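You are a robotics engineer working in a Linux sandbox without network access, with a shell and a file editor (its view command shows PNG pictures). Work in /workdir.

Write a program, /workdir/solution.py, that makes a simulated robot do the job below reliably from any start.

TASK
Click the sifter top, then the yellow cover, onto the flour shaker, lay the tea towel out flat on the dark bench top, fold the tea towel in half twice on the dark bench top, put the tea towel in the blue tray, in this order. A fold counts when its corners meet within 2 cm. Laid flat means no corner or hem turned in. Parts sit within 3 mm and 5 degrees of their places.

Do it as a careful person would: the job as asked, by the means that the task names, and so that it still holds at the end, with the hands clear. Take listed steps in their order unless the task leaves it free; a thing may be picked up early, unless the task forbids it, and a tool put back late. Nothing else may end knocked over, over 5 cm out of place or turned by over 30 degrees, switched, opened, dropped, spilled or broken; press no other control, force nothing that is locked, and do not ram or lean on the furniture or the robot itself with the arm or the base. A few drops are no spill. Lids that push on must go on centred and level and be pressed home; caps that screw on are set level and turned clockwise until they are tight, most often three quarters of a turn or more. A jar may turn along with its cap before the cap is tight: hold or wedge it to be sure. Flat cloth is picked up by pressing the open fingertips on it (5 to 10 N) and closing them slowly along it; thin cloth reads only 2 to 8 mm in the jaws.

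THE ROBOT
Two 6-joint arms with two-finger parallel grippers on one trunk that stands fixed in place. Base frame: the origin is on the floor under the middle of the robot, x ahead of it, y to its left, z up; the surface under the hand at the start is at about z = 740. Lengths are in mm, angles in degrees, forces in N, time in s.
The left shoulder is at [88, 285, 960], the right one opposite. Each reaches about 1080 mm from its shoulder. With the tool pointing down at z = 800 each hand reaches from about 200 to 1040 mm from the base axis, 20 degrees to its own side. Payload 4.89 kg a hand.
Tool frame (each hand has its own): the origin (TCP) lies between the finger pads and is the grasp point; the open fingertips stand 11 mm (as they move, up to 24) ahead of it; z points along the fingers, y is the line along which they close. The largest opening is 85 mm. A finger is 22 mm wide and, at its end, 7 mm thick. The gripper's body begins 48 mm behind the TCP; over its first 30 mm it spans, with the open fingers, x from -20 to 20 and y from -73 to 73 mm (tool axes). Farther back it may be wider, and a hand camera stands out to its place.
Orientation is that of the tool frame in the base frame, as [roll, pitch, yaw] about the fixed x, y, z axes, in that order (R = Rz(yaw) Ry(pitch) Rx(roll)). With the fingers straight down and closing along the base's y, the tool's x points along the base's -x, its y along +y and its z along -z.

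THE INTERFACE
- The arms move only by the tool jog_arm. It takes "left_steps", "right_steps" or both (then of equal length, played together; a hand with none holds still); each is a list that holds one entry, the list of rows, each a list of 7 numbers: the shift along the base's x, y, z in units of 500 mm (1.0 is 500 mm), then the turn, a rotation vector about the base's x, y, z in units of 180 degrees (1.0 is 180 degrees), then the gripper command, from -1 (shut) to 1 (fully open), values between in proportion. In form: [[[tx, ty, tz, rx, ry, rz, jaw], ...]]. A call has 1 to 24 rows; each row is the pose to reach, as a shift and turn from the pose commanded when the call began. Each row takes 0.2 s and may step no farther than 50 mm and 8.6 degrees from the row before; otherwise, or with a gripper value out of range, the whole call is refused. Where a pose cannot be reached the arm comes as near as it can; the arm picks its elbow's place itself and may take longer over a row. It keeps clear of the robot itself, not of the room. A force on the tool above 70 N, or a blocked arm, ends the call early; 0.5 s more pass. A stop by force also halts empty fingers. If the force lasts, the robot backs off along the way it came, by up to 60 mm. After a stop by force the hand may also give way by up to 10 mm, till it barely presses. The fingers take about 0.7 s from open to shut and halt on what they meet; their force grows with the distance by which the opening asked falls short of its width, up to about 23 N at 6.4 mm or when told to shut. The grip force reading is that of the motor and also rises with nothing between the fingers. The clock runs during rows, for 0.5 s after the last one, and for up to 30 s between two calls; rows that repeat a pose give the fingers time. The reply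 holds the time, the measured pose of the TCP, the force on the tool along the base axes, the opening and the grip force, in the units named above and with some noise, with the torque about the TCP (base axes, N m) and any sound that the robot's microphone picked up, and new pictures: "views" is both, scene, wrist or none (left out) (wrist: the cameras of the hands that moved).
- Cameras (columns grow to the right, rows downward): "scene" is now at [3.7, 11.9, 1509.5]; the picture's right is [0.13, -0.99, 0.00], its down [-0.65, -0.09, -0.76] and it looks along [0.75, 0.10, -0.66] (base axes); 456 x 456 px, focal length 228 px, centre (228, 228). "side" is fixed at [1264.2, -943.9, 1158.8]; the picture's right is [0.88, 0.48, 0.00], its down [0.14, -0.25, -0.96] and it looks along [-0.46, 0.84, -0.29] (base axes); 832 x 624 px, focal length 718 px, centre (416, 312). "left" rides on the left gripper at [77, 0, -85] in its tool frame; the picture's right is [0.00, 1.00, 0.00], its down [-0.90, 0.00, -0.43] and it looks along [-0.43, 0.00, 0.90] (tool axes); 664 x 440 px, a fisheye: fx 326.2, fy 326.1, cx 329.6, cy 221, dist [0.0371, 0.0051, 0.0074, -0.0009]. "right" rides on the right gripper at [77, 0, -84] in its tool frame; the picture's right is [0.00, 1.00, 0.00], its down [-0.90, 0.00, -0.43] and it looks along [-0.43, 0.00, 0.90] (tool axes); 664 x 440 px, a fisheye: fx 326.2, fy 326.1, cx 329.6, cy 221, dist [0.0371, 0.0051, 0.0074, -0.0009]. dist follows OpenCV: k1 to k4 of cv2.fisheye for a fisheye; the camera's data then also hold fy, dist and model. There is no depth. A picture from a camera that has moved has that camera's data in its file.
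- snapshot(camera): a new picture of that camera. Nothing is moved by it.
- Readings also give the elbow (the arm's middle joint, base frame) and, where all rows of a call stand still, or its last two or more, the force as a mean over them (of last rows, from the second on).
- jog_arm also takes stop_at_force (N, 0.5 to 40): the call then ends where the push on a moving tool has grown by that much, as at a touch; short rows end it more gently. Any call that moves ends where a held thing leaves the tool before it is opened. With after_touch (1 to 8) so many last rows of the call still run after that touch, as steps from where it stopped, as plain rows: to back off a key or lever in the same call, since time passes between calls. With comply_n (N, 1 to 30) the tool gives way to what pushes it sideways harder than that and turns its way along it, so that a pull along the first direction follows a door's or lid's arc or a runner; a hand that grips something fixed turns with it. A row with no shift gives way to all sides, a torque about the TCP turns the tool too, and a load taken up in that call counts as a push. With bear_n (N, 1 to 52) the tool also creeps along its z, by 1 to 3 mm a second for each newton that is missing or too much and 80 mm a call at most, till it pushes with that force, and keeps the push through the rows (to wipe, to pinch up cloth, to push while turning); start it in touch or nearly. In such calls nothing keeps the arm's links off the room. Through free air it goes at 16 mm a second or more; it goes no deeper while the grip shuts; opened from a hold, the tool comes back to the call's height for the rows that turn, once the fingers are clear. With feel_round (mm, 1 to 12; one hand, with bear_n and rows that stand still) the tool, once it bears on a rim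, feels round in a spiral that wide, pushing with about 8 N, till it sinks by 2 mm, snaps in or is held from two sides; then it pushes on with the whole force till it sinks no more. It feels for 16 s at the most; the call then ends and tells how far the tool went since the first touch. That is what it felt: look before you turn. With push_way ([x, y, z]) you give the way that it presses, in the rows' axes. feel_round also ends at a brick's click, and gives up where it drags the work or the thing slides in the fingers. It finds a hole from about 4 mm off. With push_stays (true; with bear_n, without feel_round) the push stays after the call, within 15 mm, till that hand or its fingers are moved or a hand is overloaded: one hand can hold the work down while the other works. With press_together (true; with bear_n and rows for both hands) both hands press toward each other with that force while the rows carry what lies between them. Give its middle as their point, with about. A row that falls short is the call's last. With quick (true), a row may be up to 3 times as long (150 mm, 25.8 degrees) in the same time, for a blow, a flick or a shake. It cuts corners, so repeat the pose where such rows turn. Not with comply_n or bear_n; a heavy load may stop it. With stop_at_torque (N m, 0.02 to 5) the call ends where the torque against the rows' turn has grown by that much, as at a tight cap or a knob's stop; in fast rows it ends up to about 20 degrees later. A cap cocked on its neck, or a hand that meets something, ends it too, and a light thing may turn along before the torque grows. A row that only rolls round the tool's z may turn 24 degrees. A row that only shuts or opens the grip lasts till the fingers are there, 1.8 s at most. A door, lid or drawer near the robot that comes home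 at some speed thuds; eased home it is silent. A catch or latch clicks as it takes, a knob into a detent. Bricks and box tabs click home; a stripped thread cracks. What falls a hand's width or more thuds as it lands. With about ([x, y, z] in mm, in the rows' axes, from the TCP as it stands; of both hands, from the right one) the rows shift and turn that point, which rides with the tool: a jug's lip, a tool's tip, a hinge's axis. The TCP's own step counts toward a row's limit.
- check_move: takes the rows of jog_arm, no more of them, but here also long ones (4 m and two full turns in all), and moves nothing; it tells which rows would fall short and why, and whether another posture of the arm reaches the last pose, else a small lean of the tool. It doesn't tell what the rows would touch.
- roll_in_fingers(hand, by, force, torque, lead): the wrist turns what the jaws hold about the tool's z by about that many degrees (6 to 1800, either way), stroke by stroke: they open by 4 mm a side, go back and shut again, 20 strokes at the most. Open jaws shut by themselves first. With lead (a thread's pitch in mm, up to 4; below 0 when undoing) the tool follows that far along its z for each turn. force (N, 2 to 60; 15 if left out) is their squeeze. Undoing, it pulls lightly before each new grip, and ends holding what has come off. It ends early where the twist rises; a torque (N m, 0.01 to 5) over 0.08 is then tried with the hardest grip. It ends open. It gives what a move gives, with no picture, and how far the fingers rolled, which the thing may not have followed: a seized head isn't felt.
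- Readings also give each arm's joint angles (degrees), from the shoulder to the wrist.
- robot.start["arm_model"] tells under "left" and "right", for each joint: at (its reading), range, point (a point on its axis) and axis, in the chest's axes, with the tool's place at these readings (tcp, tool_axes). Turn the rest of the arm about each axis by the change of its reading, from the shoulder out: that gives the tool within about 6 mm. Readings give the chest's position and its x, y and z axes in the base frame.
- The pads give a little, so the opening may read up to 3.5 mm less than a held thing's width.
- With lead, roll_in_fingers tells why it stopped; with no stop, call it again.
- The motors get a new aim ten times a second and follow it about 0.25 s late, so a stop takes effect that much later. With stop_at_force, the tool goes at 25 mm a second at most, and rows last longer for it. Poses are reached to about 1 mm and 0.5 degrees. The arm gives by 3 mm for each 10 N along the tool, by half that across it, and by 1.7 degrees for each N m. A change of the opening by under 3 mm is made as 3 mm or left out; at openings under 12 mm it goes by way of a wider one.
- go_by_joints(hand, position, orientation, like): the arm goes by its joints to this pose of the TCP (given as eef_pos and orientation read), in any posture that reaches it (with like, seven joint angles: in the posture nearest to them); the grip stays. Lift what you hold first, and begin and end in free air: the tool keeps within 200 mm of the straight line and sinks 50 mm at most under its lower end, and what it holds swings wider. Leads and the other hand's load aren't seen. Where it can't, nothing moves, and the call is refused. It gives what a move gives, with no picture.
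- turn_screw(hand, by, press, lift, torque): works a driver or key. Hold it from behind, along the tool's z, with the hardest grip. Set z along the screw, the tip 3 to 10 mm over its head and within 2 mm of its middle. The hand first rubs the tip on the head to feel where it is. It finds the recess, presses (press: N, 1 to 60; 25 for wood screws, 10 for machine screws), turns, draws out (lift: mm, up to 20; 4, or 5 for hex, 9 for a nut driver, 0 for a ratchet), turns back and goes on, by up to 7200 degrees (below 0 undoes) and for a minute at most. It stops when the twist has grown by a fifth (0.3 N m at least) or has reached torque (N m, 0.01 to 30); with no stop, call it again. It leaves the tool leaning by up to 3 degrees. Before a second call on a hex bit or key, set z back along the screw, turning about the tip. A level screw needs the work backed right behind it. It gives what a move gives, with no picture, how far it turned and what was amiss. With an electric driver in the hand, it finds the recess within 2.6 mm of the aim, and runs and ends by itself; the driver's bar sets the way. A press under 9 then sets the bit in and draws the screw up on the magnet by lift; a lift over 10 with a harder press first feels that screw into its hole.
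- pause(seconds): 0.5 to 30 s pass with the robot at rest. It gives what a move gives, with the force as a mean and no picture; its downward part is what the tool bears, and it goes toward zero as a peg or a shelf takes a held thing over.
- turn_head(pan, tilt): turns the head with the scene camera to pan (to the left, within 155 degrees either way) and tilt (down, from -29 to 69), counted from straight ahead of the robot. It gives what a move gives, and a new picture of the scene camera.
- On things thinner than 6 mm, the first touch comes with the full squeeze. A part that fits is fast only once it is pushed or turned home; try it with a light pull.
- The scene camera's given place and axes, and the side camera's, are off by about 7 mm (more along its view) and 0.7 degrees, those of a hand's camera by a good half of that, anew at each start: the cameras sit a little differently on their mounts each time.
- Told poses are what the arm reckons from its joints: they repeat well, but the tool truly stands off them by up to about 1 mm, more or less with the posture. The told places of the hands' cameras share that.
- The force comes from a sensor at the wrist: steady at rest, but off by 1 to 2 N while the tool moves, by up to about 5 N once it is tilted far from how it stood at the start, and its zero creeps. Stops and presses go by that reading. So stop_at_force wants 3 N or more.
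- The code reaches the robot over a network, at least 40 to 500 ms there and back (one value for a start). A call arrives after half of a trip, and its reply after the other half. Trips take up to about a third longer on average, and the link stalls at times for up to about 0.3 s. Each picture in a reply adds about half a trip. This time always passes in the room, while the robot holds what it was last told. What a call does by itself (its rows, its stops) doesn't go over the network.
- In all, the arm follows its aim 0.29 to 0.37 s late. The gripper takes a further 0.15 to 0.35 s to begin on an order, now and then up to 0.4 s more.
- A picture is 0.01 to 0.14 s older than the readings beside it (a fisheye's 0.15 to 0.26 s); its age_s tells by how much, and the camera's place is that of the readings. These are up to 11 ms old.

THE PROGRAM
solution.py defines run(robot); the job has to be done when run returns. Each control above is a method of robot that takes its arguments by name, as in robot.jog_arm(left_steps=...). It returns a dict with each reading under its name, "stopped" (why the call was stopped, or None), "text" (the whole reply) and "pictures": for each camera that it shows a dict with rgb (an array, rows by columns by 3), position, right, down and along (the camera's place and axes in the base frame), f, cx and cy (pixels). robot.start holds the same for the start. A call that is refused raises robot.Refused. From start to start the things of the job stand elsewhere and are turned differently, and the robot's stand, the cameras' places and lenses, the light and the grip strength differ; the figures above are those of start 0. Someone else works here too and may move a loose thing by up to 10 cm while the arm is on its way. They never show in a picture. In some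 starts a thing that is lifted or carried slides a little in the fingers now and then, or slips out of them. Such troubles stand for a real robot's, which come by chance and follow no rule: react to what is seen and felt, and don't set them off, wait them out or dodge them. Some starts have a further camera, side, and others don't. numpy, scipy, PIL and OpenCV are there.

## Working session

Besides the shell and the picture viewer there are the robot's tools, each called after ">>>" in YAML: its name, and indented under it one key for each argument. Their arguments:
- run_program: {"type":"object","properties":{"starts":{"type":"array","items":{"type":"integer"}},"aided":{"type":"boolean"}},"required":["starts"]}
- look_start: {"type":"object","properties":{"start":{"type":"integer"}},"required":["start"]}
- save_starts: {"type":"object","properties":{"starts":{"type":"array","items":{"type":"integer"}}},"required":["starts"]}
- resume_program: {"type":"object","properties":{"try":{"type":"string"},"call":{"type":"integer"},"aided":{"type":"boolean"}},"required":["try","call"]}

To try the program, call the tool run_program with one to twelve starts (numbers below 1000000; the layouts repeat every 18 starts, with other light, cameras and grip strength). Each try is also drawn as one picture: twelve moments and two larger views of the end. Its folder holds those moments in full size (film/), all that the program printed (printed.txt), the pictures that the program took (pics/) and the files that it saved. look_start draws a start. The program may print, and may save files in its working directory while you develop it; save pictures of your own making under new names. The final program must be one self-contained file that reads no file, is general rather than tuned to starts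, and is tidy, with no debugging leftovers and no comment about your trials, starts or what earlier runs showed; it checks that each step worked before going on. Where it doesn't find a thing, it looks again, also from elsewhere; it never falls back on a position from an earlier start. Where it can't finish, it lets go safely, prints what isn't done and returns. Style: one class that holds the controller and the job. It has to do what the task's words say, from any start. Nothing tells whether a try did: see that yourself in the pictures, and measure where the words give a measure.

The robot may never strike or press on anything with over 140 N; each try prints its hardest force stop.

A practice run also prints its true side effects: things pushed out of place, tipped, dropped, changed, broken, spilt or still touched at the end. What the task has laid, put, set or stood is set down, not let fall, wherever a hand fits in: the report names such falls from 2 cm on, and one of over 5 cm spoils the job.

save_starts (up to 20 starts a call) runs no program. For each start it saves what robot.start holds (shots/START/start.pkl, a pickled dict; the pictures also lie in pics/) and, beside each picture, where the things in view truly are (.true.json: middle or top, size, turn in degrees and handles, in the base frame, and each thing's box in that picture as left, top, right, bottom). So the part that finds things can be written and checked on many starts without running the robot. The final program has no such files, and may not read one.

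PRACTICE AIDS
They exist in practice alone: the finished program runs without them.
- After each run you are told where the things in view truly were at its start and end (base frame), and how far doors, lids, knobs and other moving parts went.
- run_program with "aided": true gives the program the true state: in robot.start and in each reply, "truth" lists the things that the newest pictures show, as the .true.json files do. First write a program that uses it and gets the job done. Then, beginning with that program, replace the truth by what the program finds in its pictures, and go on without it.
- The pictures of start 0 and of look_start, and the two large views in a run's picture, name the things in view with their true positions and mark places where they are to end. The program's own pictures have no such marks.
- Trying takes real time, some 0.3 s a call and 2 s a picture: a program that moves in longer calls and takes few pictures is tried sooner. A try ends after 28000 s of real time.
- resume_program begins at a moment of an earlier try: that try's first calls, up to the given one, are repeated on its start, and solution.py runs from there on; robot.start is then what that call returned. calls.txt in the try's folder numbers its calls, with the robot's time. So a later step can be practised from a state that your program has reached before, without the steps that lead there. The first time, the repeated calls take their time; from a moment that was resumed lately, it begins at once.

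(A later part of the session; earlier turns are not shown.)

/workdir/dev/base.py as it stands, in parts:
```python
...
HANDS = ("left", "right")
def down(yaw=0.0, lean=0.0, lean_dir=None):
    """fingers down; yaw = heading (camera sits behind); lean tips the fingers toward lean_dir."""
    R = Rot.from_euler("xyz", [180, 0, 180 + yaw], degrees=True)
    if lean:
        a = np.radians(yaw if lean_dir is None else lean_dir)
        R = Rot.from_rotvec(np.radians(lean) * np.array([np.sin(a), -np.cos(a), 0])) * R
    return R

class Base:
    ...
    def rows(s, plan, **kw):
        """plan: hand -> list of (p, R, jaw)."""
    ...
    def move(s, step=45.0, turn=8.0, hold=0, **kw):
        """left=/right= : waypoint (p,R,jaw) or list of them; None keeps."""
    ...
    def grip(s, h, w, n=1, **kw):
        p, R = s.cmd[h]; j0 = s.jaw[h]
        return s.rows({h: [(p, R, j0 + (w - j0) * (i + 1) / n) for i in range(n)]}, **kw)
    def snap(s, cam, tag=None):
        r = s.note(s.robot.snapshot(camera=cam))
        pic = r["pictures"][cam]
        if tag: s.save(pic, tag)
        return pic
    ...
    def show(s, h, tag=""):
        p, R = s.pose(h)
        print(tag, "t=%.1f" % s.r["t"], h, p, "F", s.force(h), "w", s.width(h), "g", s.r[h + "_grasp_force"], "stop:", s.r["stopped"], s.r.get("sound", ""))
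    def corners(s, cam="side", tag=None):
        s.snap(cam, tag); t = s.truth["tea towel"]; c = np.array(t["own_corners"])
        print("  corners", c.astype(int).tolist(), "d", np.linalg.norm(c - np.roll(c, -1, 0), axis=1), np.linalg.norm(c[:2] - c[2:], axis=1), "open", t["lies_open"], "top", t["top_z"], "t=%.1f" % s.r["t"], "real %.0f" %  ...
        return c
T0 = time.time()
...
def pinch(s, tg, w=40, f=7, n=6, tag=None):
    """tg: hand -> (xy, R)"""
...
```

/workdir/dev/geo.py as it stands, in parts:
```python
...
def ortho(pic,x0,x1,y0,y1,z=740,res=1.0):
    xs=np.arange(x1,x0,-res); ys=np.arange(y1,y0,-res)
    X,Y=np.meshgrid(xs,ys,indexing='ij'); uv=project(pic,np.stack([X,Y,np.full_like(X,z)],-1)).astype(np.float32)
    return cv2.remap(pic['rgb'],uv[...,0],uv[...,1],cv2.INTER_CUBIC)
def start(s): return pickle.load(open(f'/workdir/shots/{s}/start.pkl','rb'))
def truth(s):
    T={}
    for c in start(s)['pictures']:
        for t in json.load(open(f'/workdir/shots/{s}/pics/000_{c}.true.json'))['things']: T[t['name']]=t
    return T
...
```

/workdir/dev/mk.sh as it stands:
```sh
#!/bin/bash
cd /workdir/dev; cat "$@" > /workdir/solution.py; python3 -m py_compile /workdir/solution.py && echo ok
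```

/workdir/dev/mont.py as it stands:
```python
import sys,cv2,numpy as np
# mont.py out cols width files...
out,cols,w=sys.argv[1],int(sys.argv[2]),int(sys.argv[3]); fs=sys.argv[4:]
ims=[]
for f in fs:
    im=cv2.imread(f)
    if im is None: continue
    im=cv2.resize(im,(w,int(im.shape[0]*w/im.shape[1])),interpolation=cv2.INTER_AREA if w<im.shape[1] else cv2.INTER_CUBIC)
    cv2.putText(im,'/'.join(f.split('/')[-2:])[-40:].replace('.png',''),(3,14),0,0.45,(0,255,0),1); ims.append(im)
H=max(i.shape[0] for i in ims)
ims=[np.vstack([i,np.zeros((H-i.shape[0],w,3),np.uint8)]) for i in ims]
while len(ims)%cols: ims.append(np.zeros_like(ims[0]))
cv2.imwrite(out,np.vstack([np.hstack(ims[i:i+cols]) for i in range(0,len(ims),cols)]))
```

View /workdir/tmp/a.png

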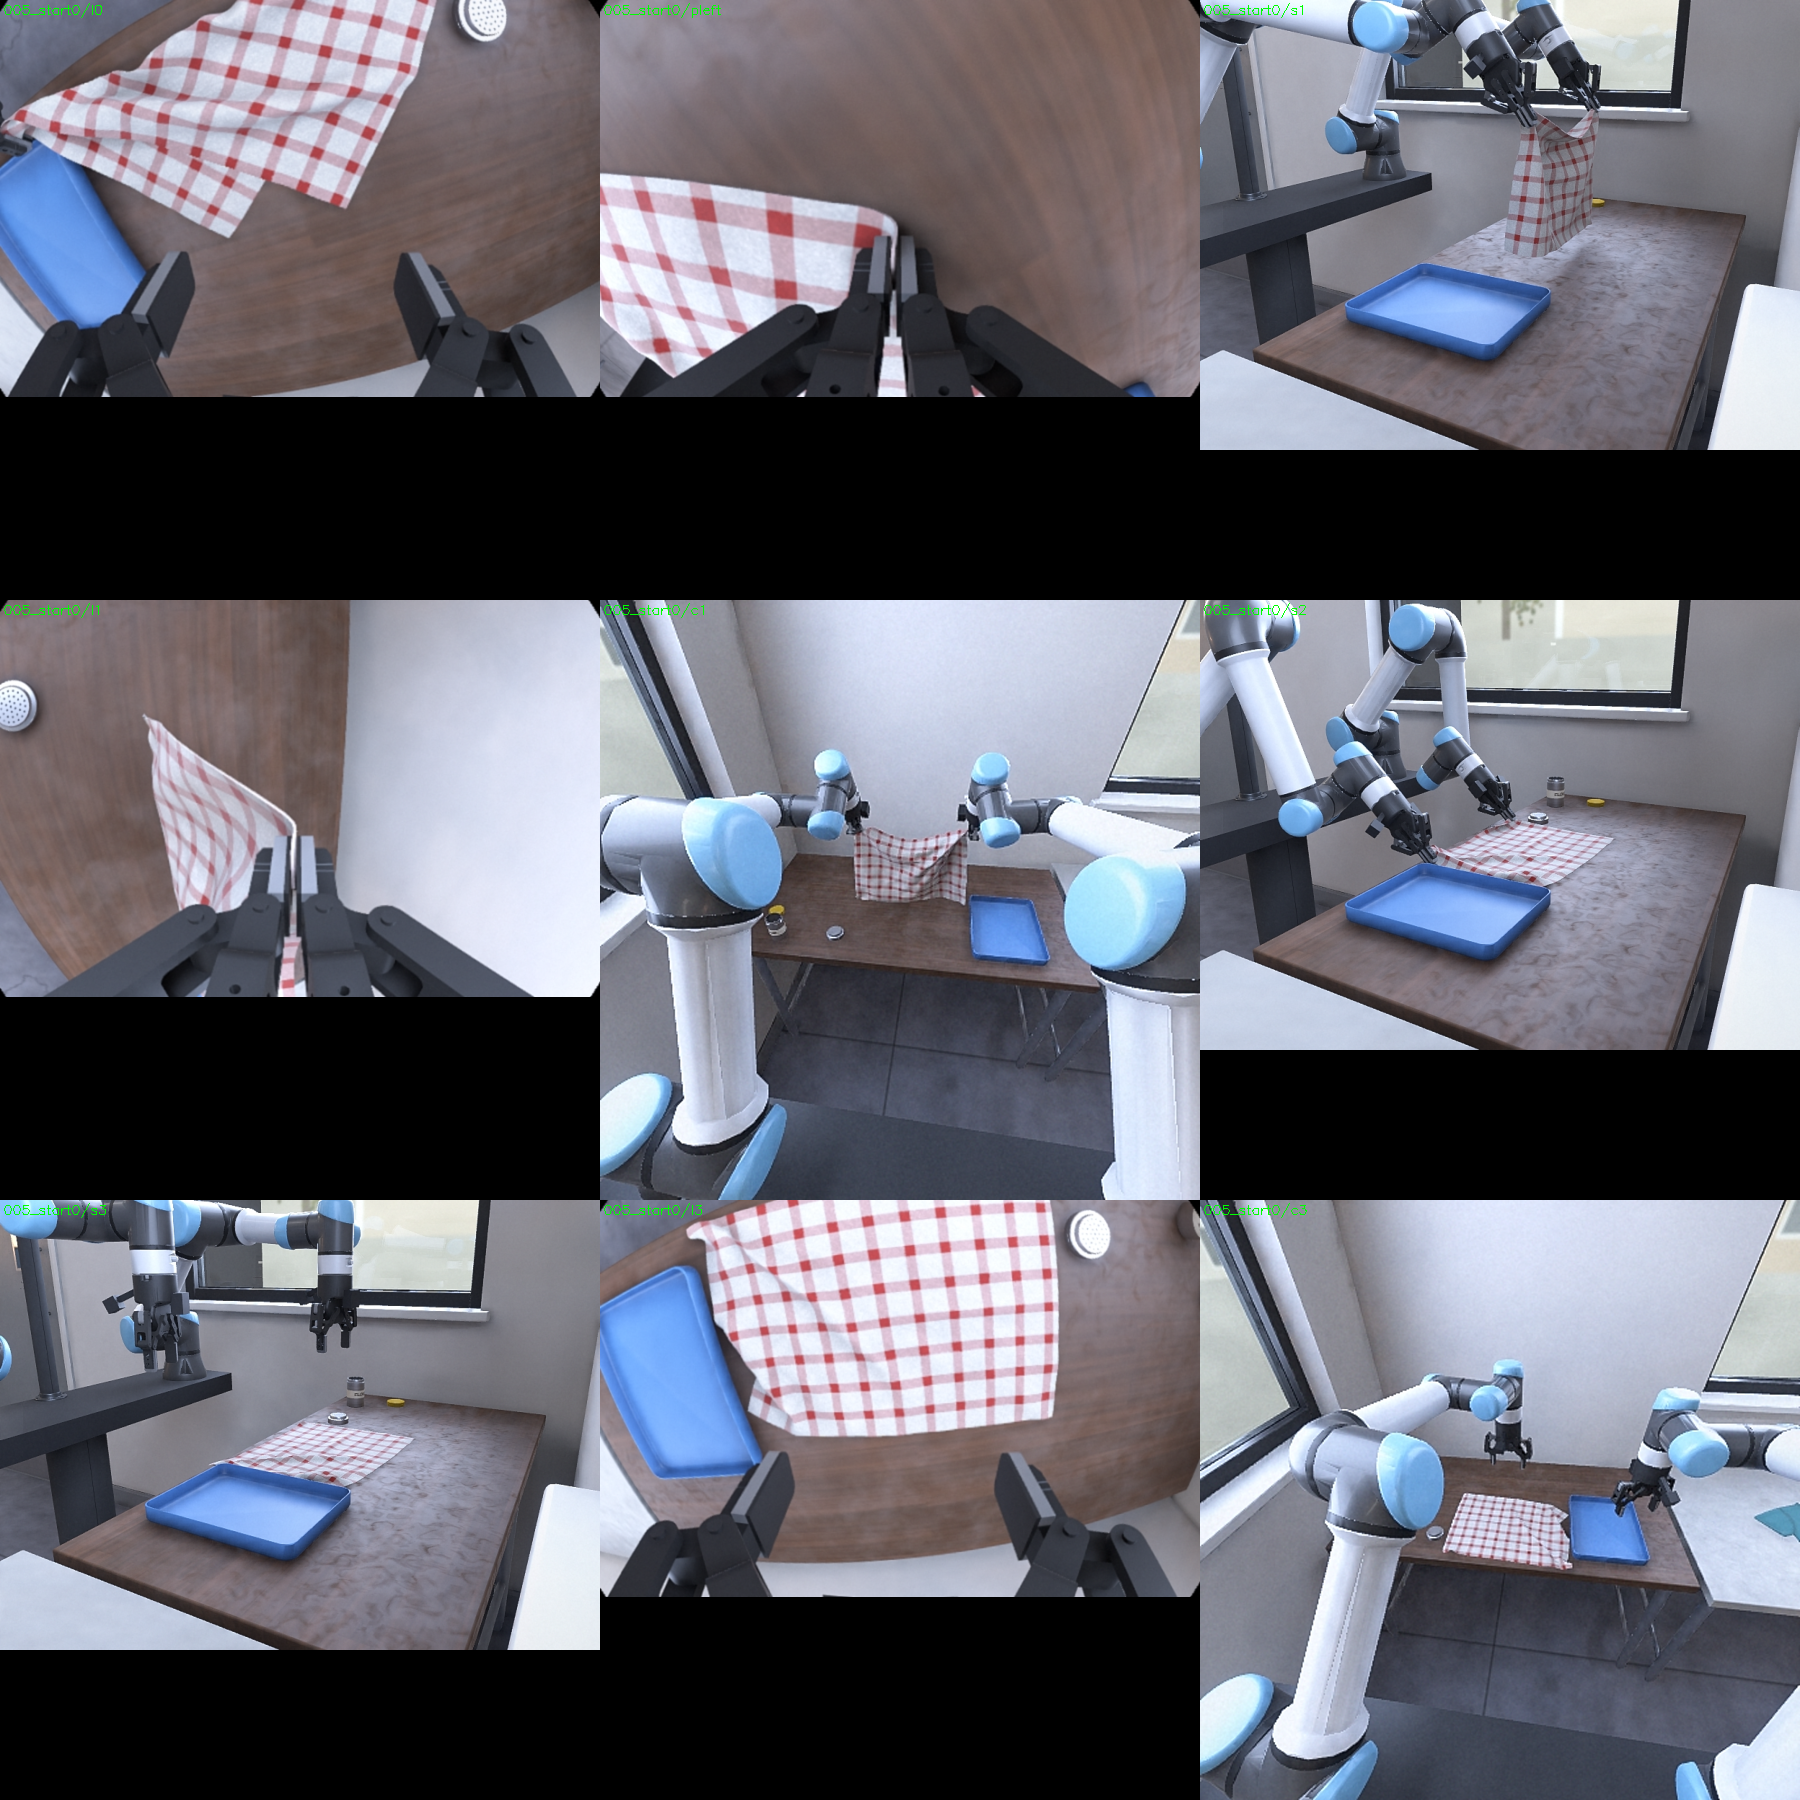

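```bash
cd /workdir/dev; cat > e5.py <<'EOF'
def both(x, z, lean, yl, yr, j=None): return dict(left=([x, yl, z], down(-90, lean, 0), j), right=([x, yr, z], down(90, lean, 0), j))
def run(robot):
    s = Base(robot)
    def way(ws, **kw): s.move(left=[w["left"] for w in ws], right=[w["right"] for w in ws], **kw)
    way([both(620, 860, 0, 275, -100, 40)])
    pinch(s, {"left": ((620, 275), down(-90)), "right": ((615, -100), down(90))}, tag="p")
    yl, yr = 280, -95
    way([both(700, 900, 10, yl, yr), both(900, 1080, 40, yl, yr)], step=40)
    s.corners(tag="s1")
    way([both(940, 1040, 40, yl, yr), both(800, 900, 40, yl, yr), both(690, 800, 45, yl, yr), both(632, 770, 45, yl, yr)], step=30)
    s.corners(tag="s2")
    way([both(632, 770, 45, yl, yr, 25)], hold=2)
    s.move(left=[([600, yl, 790],), ([590, yl, 860],), ([800, 90, 1050], down(-10, 10), 85)], right=[([600, yr, 790],), ([590, yr, 860],), ([600, -250, 1000], down(60), 85)], hold=1)
    c = s.corners(tag="s3"); s.snap("left", "l3")
    near = c[np.argsort(c[:, 0])[:2]]; far = c[np.argsort(c[:, 0])[2:]]
    near = near[np.argsort(-near[:, 1])]; far = far[np.argsort(-far[:, 1])]
    st = {"left": near[0][:2] + [15, -18], "right": near[1][:2] + [15, 18]}
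    en = {"left": far[0][:2] + [-30, -18], "right": far[1][:2] + [-30, 18]}
    R = {"left": down(-90), "right": down(90)}
    s.move(**{h: ([*st[h], 860], R[h], 40) for h in HANDS})
    pinch(s, {h: (st[h], R[h]) for h in HANDS}, tag="q")
    prof = [(0.1, 40), (0.3, 90), (0.5, 110), (0.7, 85), (0.9, 35), (1.0, 10)]
    s.move(**{h: [([*(st[h] + (en[h] - st[h]) * t), 764 + z], R[h]) for t, z in prof] for h in HANDS}, step=25, hold=1)
    s.corners(tag="s4")
    s.move(left=(None, None, 70), right=(None, None, 70), hold=3)
    s.corners(tag="s5")
    s.move(left=[([*en["left"], 860],), ([820, 90, 1000], down(-10, 10), 85)], right=[([*en["right"], 860],), ([600, -250, 1000], down(60), 85)], hold=1)
    c = s.corners(tag="s6"); s.snap("left", "l6")
EOF
./mk.sh base.py e5.py; tail -1 ../runs/005_start0/calls.txt
```

```text
ok
73 90.8 s snapshot
```

>>> resume_program:
  try: "005_start0"
  call: 73
  aided: true

```text
start 0: the program ran to its end; ended at 145 s after 27 calls; force stops 0; side effects: none; picture: runs/006_start0/film.png
truly, at the start (base frame, mm): flour shaker middle [653.0, 537.0, 784.0], turned -114.0 degrees; sifter top middle [682.0, 343.0, 751.0], turned 150.0 degrees; shaker cover middle [765.0, 599.0, 747.0], turned 11.0 degrees; tea towel middle [860.0, 106.0, 760.0], its own corners [[804.0, 229.0, 741.0], [800.0, 120.0, 741.0], [970.0, 1.0, 741.0], [823.0, 46.0, 773.0]], 20% lying open; dark bench top top [885.0, 100.0, 740.0], turned -90.0 degrees; linen tray top [780.0, -245.0, 744.0], turned -90.0 degrees; blue tray middle [780.0, -245.0, 755.0], turned -90.0 degrees
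truly, at the end (base frame, mm): flour shaker middle [653.0, 537.0, 784.0], turned -114.0 degrees; sifter top middle [682.0, 343.0, 751.0], turned 150.0 degrees; shaker cover middle [765.0, 599.0, 747.0], turned 11.0 degrees; tea towel middle [847.0, 88.0, 745.0], its own corners [[831.0, -121.0, 749.0], [904.0, -127.0, 741.0], [923.0, 303.0, 741.0], [887.0, 291.0, 750.0]], 44% lying open; dark bench top top [885.0, 100.0, 740.0], turned -90.0 degrees; linen tray top [780.0, -245.0, 744.0], turned -90.0 degrees; blue tray middle [780.0, -245.0, 755.0], turned -90.0 degrees
touch t=97.8 left [620.6 274.7 764.4] F [ 0.  -0.3  6.3] w 40.5 g 0.5 stop: None 
touch t=97.8 right [ 615.6 -100.3  763.8] F [-1.2 -1.   8.7] w 40.7 g 0.7 stop: None 
shut t=105.3 left [622.2 274.8 766.6] F [1.  0.5 6.4] w 10.8 g 21.6 stop: None 
shut t=105.3 right [615.7 -99.7 765.8] F [-1.7 -0.9  9.1] w 2.3 g 22.6 stop: None 
  corners [[910, -120, 1051], [907, -116, 798], [931, 293, 767], [910, 297, 1055]] d [253.  410.9 288.8 417. ] [501.7 486.4] open 0.19 top 1068.0 t=108.7 real 198
  corners [[647, -117, 741], [914, -126, 741], [939, 299, 741], [644, 296, 746]] d [267.2 425.7 295.1 413. ] [508.3 501. ] open 0.95 top 760.0 t=113.0 real 223
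  corners [[651, -120, 741], [914, -126, 741], [938, 299, 741], [622, 300, 741]] d [263.1 425.7 316.  421. ] [507.9 516.5] open 0.96 top 761.0 t=118.7 real 237
touch t=124.5 left [635.7 281.7 764.3] F [-0.1  0.4  6.5] w 40.7 g 0.6 stop: None 
touch t=124.5 right [ 665.  -102.5  764.7] F [-0.4 -0.8  6.7] w 40.5 g 1.3 stop: None 
shut t=133.4 left [636.9 281.7 766.8] F [ 1.7 -0.1  6.9] w 4.8 g 2.8 stop: None 
shut t=133.4 right [ 665.8 -102.2  767. ] F [-1.3  1.1  7.1] w 6.9 g 5.5 stop: None 
  corners [[866, -119, 747], [905, -126, 741], [923, 304, 741], [905, 284, 746]] d [ 40.1 430.4  27.4 404.9] [426.9 410. ] open 0.44 top 767.0 t=137.8 real 326
  corners [[843, -118, 745], [904, -127, 741], [923, 303, 741], [887, 291, 750]] d [ 61.8 430.4  39.  411.4] [428.6 418.4] open 0.44 top 764.0 t=140.5 real 340
  corners [[831, -121, 749], [904, -127, 741], [923, 303, 741], [887, 291, 750]] d [ 73.7 430.4  39.  415.8] [433.9 418.4] open 0.44 top 764.0 t=144.3 real 350
```

```bash
cd /workdir; R=$(ls -d runs/* | tail -1); python3 dev/mont.py tmp/a.png 3 600 $R/{pright,s1,s2,l3,qleft,qright,s4,s6,l6}.png
```

```text
(no output)
```

View /workdir/tmp/a.png

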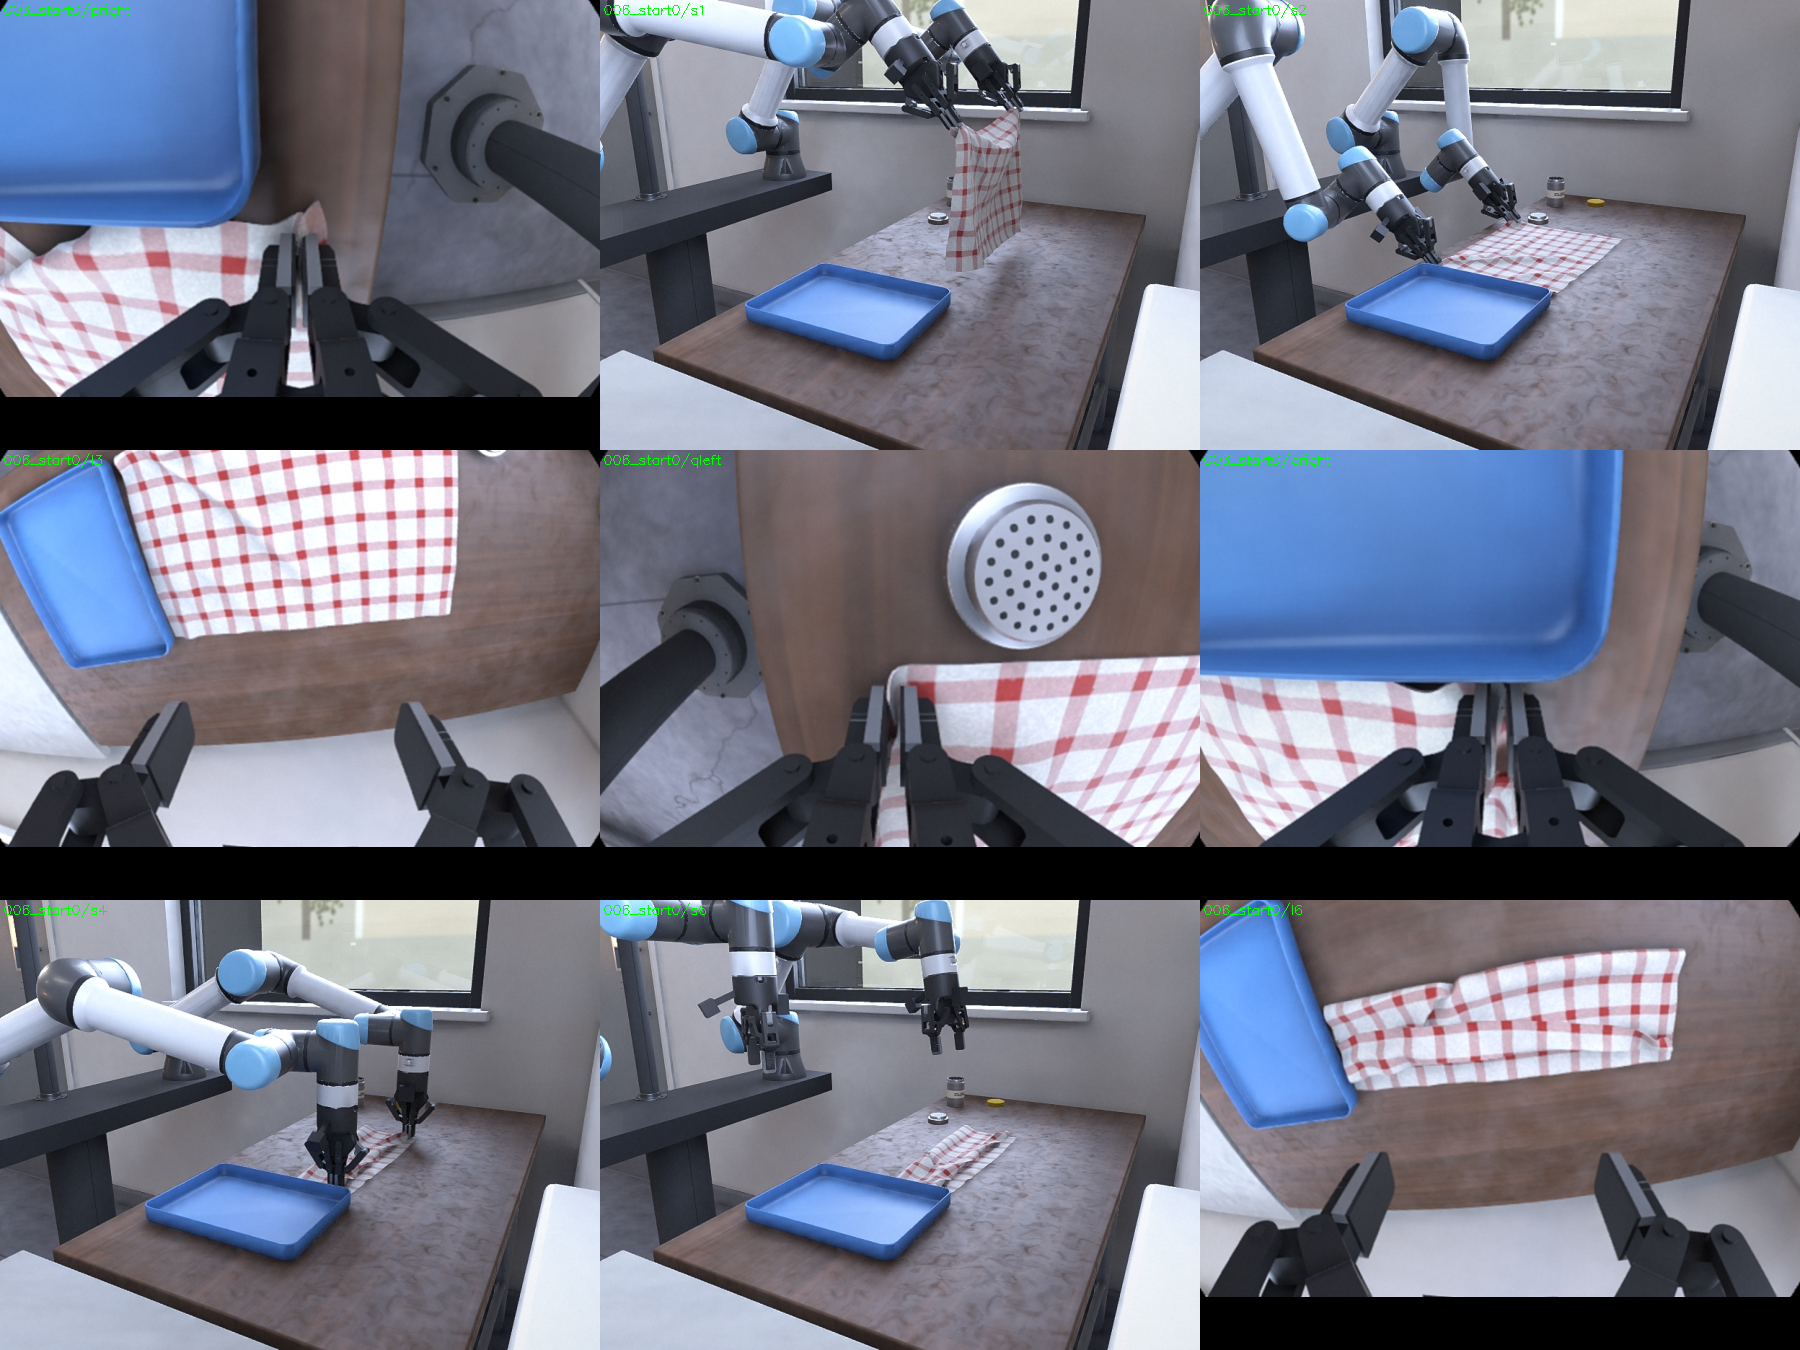

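```bash
cd /workdir/dev; cat > e6.py <<'EOF'
def both(x, z, lean, yl, yr, j=None): return dict(left=([x, yl, z], down(-90, lean, 0), j), right=([x, yr, z], down(90, lean, 0), j))
def order(c):
    near = c[np.argsort(c[:, 0])[:2]]; far = c[np.argsort(c[:, 0])[2:]]
    return near[np.argsort(-near[:, 1])], far[np.argsort(-far[:, 1])]
def run(robot):
    s = Base(robot)
    def way(ws, **kw): s.move(left=[w["left"] for w in ws], right=[w["right"] for w in ws], **kw)
    s.grip("left", 40)
    s.move(left=[([600, 360, 830],), ([820, 143, 860], down(-125), 40)])
    c = s.corners()
    u = c[0] - c[3]; u[2] = 0; u /= np.linalg.norm(u); v = np.array([u[1], -u[0], 0])
    p = c[3] + 16 * u + 15 * v
    pinch(s, {"left": (p[:2], down(-125))})
    yl, yr = 288, -97
    s.move(left=[([p[0], p[1], 850],), ([850, yl, 1090], down(-90, 35, 0))], right=[([660, -130, 880],), ([850, yr, 1090], down(90, 35, 0))], step=40)
    way([both(900, 1050, 40, yl, yr), both(830, 990, 40, yl, yr), both(640, 820, 45, yl, yr), both(530, 775, 45, yl, yr)], step=30)
    s.corners(tag="s1")
    way([both(530, 775, 45, yl, yr, 30)] * 3 + [both(490, 800, 45, yl, yr, 30), both(500, 880, 30, yl, yr, 0)])
    s.move(left=([720, 90, 1050], down(-10, 0), 0), right=([700, -200, 900], down(90, 25, 0)), hold=1)
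    c = s.corners(tag="s2"); s.snap("left", "l2"); s.show("left", "empty")
    near, far = order(c)
    a = down(-90, 25, 0).apply([0, 0, 1]) * 24
    st = {"left": far[0] + [-20, -18, 0] - a, "right": far[1] + [-20, 18, 0] - a}
    R = {"left": down(-90, 25, 0), "right": down(90, 25, 0)}
    for h in HANDS: st[h][2] = 740 - a[2] + 6
    s.move(**{h: [(st[h] + [0, 0, 70], R[h], 0), (st[h],)] for h in HANDS})
    s.rows({h: [(*s.cmd[h], 0)] * 2 for h in HANDS}, bear_n=4); s.show("left"); s.show("right")
    en = {"left": np.array([895, 292, 0]), "right": np.array([895, -95, 0])}
    for h in HANDS: en[h][2] = s.cmd[h][0][2]
    s.move(**{h: (en[h],) for h in HANDS}, step=12, bear_n=4); s.show("left"); s.show("right")
    s.move(left=[(en["left"] + [0, 0, 60],), ([740, 90, 1050], down(-10, 0), 85)], right=[(en["right"] + [0, 0, 60],), ([700, -200, 900], down(90, 0, 0), 40)], hold=1)
    c = s.corners(tag="s3"); s.snap("left", "l3")
    near, far = order(c); mid = (near + far) / 2
    st = {"left": mid[0][:2] + [0, -18], "right": mid[1][:2] + [0, 18]}
    R = {"left": down(-90), "right": down(90)}
    s.move(**{h: ([*st[h], 860], R[h], 40) for h in HANDS})
    pinch(s, {h: (st[h], R[h]) for h in HANDS}, tag="q")
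    x = mid[:, 0].mean(); yl, yr = st["left"][1], st["right"][1]
    way([both(x, 850, 0, yl, yr), both(x + 20, 925, 0, yl, yr), both(x + 60, 925, 20, yl, yr)], step=25, hold=1)
    s.corners(tag="s4")
    way([both(x + 50, 895, 25, yl, yr), both(x, 860, 35, yl, yr), both(x - 70, 795, 45, yl, yr), both(x - 120, 770, 50, yl, yr)], step=20)
    s.corners(tag="s5")
    way([both(x - 120, 770, 50, yl, yr, 25)] * 3 + [both(x - 155, 785, 50, yl, yr), both(x - 160, 860, 40, yl, yr)])
    s.move(left=([720, 90, 1000], down(-10, 0), 85), right=([600, -250, 1000], down(60), 85), hold=1)
    c = s.corners(tag="s6"); s.snap("left", "l6")
EOF
./mk.sh base.py e6.py
```

```text
ok
```

>>> resume_program:
  try: "004_start0"
  call: 52
  aided: true

```text
start 0: the program ran to its end; ended at 124 s after 33 calls; force stops 0; side effects: none; picture: runs/007_start0/film.png
truly, at the start (base frame, mm): flour shaker middle [653.0, 537.0, 784.0], turned -114.0 degrees; sifter top middle [682.0, 343.0, 751.0], turned 150.0 degrees; shaker cover middle [765.0, 599.0, 747.0], turned 11.0 degrees; tea towel middle [860.0, 106.0, 760.0], its own corners [[804.0, 229.0, 741.0], [800.0, 120.0, 741.0], [970.0, 1.0, 741.0], [823.0, 46.0, 773.0]], 20% lying open; dark bench top top [885.0, 100.0, 740.0], turned -90.0 degrees; linen tray top [780.0, -245.0, 744.0], turned -90.0 degrees; blue tray middle [780.0, -245.0, 755.0], turned -90.0 degrees
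truly, at the end (base frame, mm): flour shaker middle [653.0, 537.0, 784.0], turned -114.0 degrees; sifter top middle [682.0, 343.0, 751.0], turned 150.0 degrees; shaker cover middle [765.0, 599.0, 747.0], turned 11.0 degrees; tea towel middle [659.0, 88.0, 744.0], its own corners [[663.0, -124.0, 749.0], [705.0, -122.0, 752.0], [704.0, 310.0, 747.0], [675.0, 299.0, 741.0]], 42% lying open; dark bench top top [885.0, 100.0, 740.0], turned -90.0 degrees; linen tray top [780.0, -245.0, 744.0], turned -90.0 degrees; blue tray middle [780.0, -245.0, 755.0], turned -90.0 degrees
  corners [[627, -160, 790], [836, 9, 741], [603, 338, 744], [843, 148, 745]] d [273.2 403.2 306.1 378.9] [500.7 139.2] open 0.56 top 814.0 t=64.0 real 24
touch t=66.8 left [822.  142.9 764.9] F [-1.5  0.3  8.6] w 41.2 g 2.2 stop: None 
shut t=70.6 left [821.8 144.  766.7] F [-1.   1.   7.2] w 2.8 g 7.6 stop: None 
  corners [[538, -102, 766], [767, -127, 741], [832, 298, 741], [529, 293, 772]] d [231.7 429.9 304.6 395.1] [497.1 483.7] open 0.88 top 787.0 t=78.2 real 83
  corners [[557, -111, 651], [766, -127, 741], [829, 298, 741], [569, 303, 681]] d [228.1 429.6 266.9 415.3] [499.4 476.8] open 0.76 top 760.0 t=84.8 real 99
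empty t=84.8 left [ 719.4   89.1 1046.2] F [-0.3  0.4  0.1] w 0.0 g 19.0 stop: None 
 t=89.5 left [798.1 279.6 766.3] F [1.4 0.6 5. ] w 0.0 g 19.0 stop: None 
 t=89.5 right [ 736.9 -108.8  765.3] F [ 0.2 -0.3  1.3] w 0.0 g 18.5 stop: None 
 t=93.0 left [887.9 292.1 779.8] F [0.4 0.4 2.3] w 0.0 g 18.1 stop: None 
 t=93.0 right [896.2 -95.1 763.8] F [-0.4 -0.1  1.8] w 0.0 g 18.3 stop: None 
  corners [[564, -131, 681], [827, -124, 741], [830, 305, 741], [573, 299, 679]] d [269.8 429.  264.4 430.1] [514.2 497.3] open 0.81 top 746.0 t=96.5 real 122
touch t=102.3 left [702.  283.7 764.8] F [-2.1  0.   8.6] w 40.7 g 1.4 stop: None 
touch t=102.3 right [ 695.5 -109.1  764.2] F [-1.6 -0.8  8.6] w 40.5 g 1.2 stop: None 
shut t=110.3 left [702.6 283.4 766.5] F [0.6 0.3 6.3] w 2.3 g 22.2 stop: None 
shut t=110.3 right [ 695.5 -109.   766. ] F [ 0.5 -0.2  7.3] w 5.3 g 3.7 stop: None 
  corners [[703, -127, 750], [781, -124, 788], [788, 311, 792], [721, 296, 741]] d [ 86.8 435.1  85.5 423.5] [448.1 426.9] open 0.21 top 912.0 t=113.8 real 178
  corners [[662, -125, 749], [704, -122, 751], [704, 310, 747], [675, 299, 741]] d [ 42.2 432.   31.6 424.3] [437.  422.1] open 0.42 top 760.0 t=117.4 real 199
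  corners [[663, -124, 749], [705, -122, 752], [704, 310, 747], [675, 299, 741]] d [ 42.2 432.   31.6 423.2] [435.9 422.2] open 0.42 top 760.0 t=123.4 real 214
```

```bash
cd /workdir; R=$(ls -d runs/* | tail -1); python3 dev/mont.py tmp/a.png 3 600 $R/{s1,s2,l2,l3,qleft,s4,s5,s6,l6}.png
```

```text
(no output)
```

View /workdir/tmp/a.png

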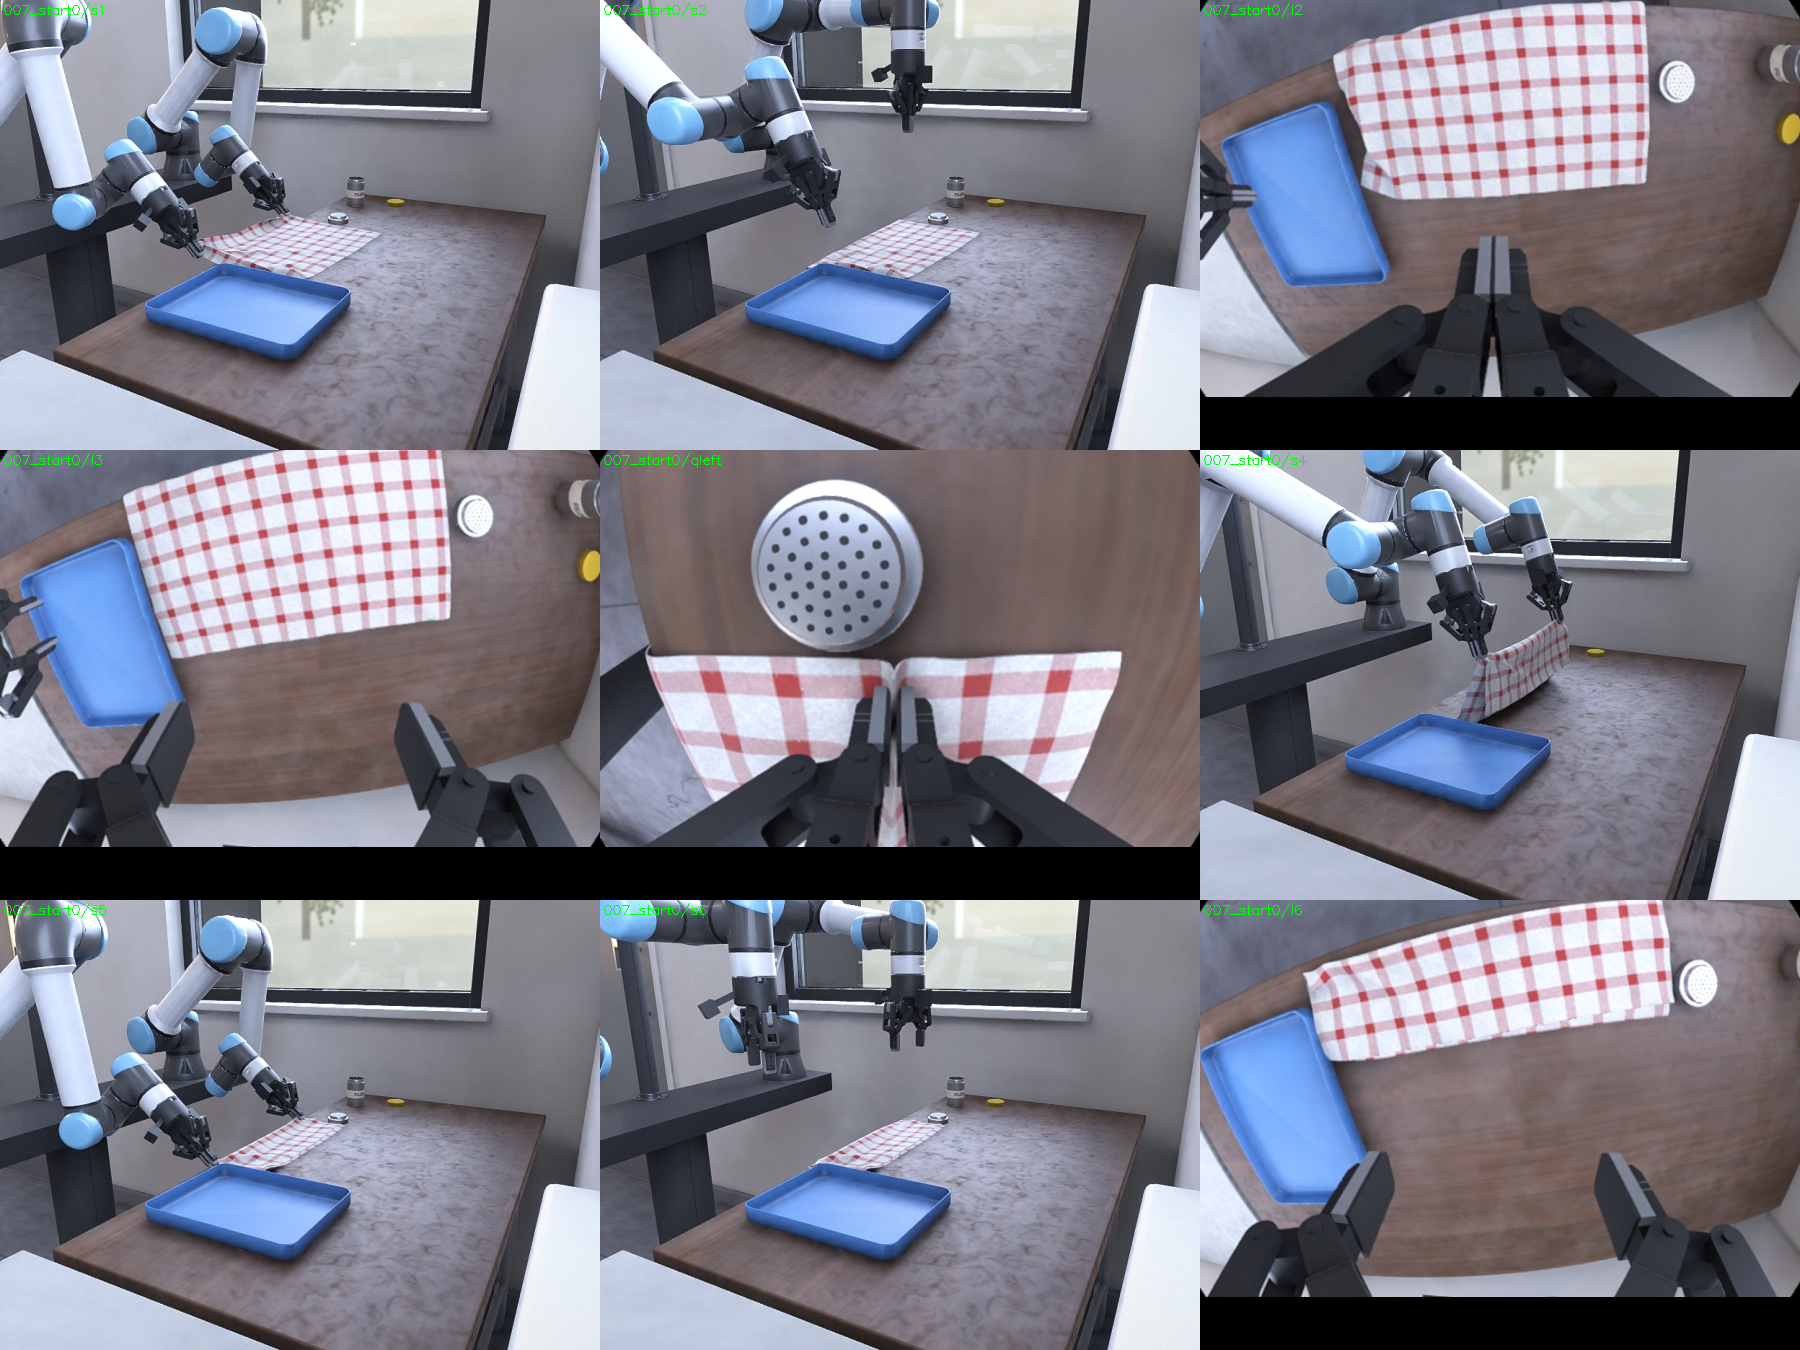

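```bash
cd /workdir/dev; python3 - <<'EOF'
from geo import *
rows=[]
for s in [0,1,3,5,7,10,12,13,17]:
    d=start(s); 
    o=ortho(d['pictures']['left'],560,1060,-150,750,res=1.6)
    cv2.putText(o,str(s),(5,25),0,0.8,(0,255,0),2)
    rows.append(o[:,:,::-1])
cv2.imwrite('../tmp/a.png',np.vstack([np.hstack(rows[3*i:3*i+3]) for i in range(3)]))
for s in range(18):
    d=start(s)
    for c in ('left','right'):
        p=d['pictures'][c]; o=ortho(p,600,800,-50,550,res=4).reshape(-1,3)
        print(s,c,np.median(o,0),p['f'],p['cx'],p['cy'],p['rgb'].shape,end=' | ')
    print()
EOF
```

```text
0 left [118. 101. 100.] 326.2 329.6 221.0 (440, 664, 3) | 0 right [140. 124. 125.] 326.2 329.6 221.0 (440, 664, 3) | 
1 left [116.  99.  95.] 326.2 329.6 221.0 (440, 664, 3) | 1 right [143. 129. 131.] 326.2 329.6 221.0 (440, 664, 3) | 
2 left [116.  98.  96.] 326.2 329.6 221.0 (440, 664, 3) | 2 right [131. 113. 113.] 326.2 329.6 221.0 (440, 664, 3) | 
3 left [149. 127. 124.] 326.2 329.6 221.0 (440, 664, 3) | 3 right [163. 137. 132.] 326.2 329.6 221.0 (440, 664, 3) | 
4 left [102.  89.  90.] 326.2 329.6 221.0 (440, 664, 3) | 4 right [158. 141. 144.] 326.2 329.6 221.0 (440, 664, 3) | 
5 left [108.  92.  92.] 326.2 329.6 221.0 (440, 664, 3) | 5 right [122. 106. 109.] 326.2 329.6 221.0 (440, 664, 3) | 
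6 left [143. 122. 122.] 326.2 329.6 221.0 (440, 664, 3) | 6 right [137. 117. 114.] 326.2 329.6 221.0 (440, 664, 3) | 
7 left [140. 122. 120.] 326.2 329.6 221.0 (440, 664, 3) | 7 right [130. 110. 107.] 326.2 329.6 221.0 (440, 664, 3) | 
8 left [96. 88. 91.] 326.2 329.6 221.0 (440, 664, 3) | 8 right [142. 127. 128.] 326.2 329.6 221.0 (440, 664, 3) | 
9 left [126. 106. 107.] 326.2 329.6 221.0 (440, 664, 3) | 9 right [122. 108. 106.] 326.2 329.6 221.0 (440, 664, 3) | 
10 left [119. 103. 105.] 326.2 329.6 221.0 (440, 664, 3) | 10 right [137. 123. 130.] 326.2 329.6 221.0 (440, 664, 3) | 
11 left [134.  112.  108.5] 326.2 329.6 221.0 (440, 664, 3) | 11 right [126. 116. 121.] 326.2 329.6 221.0 (440, 664, 3) | 
12 left [141. 120. 119.] 326.2 329.6 221.0 (440, 664, 3) | 12 right [124. 109. 111.] 326.2 329.6 221.0 (440, 664, 3) | 
13 left [121. 107. 110.] 326.2 329.6 221.0 (440, 664, 3) | 13 right [134. 120. 121.] 326.2 329.6 221.0 (440, 664, 3) | 
14 left [94. 83. 92.] 326.2 329.6 221.0 (440, 664, 3) | 14 right [149. 131. 135.] 326.2 329.6 221.0 (440, 664, 3) | 
15 left [137. 121. 124.] 326.2 329.6 221.0 (440, 664, 3) | 15 right [130. 111. 113.] 326.2 329.6 221.0 (440, 664, 3) | 
16 left [142. 121. 120.] 326.2 329.6 221.0 (440, 664, 3) | 16 right [135. 118. 118.] 326.2 329.6 221.0 (440, 664, 3) | 
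17 left [158. 128. 120.] 326.2 329.6 221.0 (440, 664, 3) | 17 right [140. 121. 121.] 326.2 329.6 221.0 (440, 664, 3) | 
```

View /workdir/tmp/a.png

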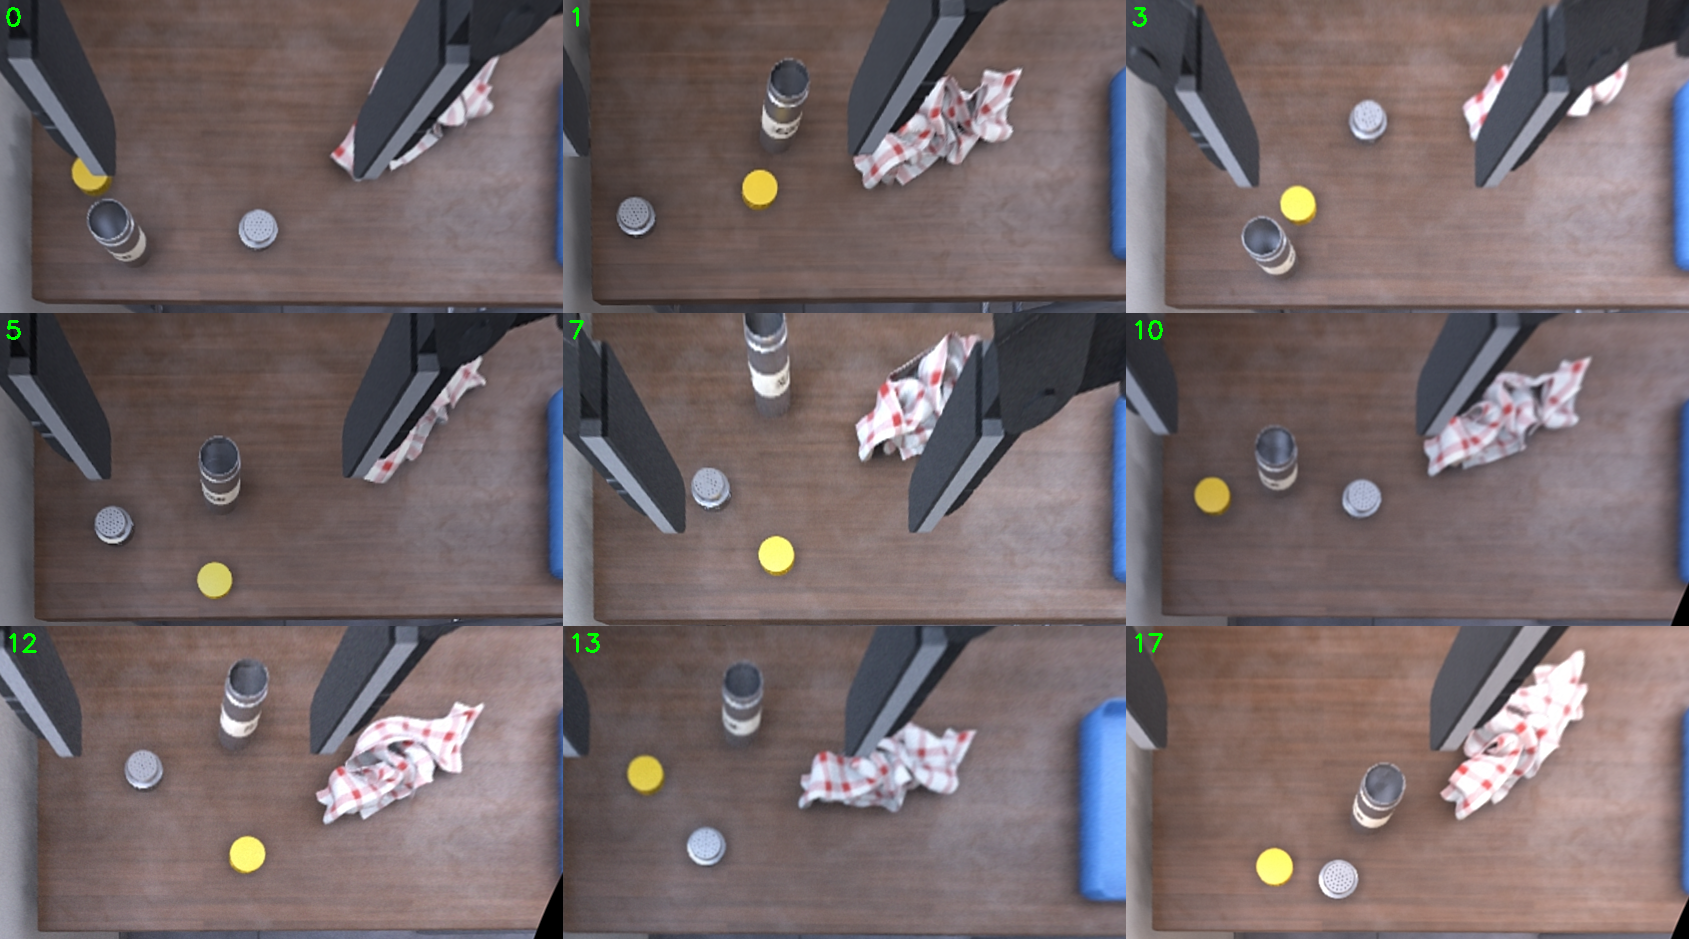

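```bash
cd /workdir/dev; cat > e7.py <<'EOF'
def run(robot):
    s = Base(robot); T = dict(s.truth)
    s.move(left=([760, 430, 1100], down(0), 85), right=([560, -330, 1060], down(10)), hold=1)
    s.snap("left", "v0"); s.snap("right", "vr"); s.snap("scene", "vs"); T = dict(s.truth)
    s.move(left=([760, 140, 1100], down(0), 85), hold=1); s.snap("left", "v1")
    for i, name in enumerate(("shaker cover", "sifter top", "flour shaker")):
        c = np.array(T[name]["centre"])
        s.move(left=([c[0], c[1], 915], down(0), 85), hold=1); s.snap("left", "n%d_0" % i)
        if i != 1:
            s.move(left=([c[0], c[1], 915], down(-90 if i else 80), 85), hold=1); s.snap("left", "n%d_1" % i)
    print("real", time.time() - T0, s.r["t"])
EOF
./mk.sh base.py e7.py
```

```text
ok
```

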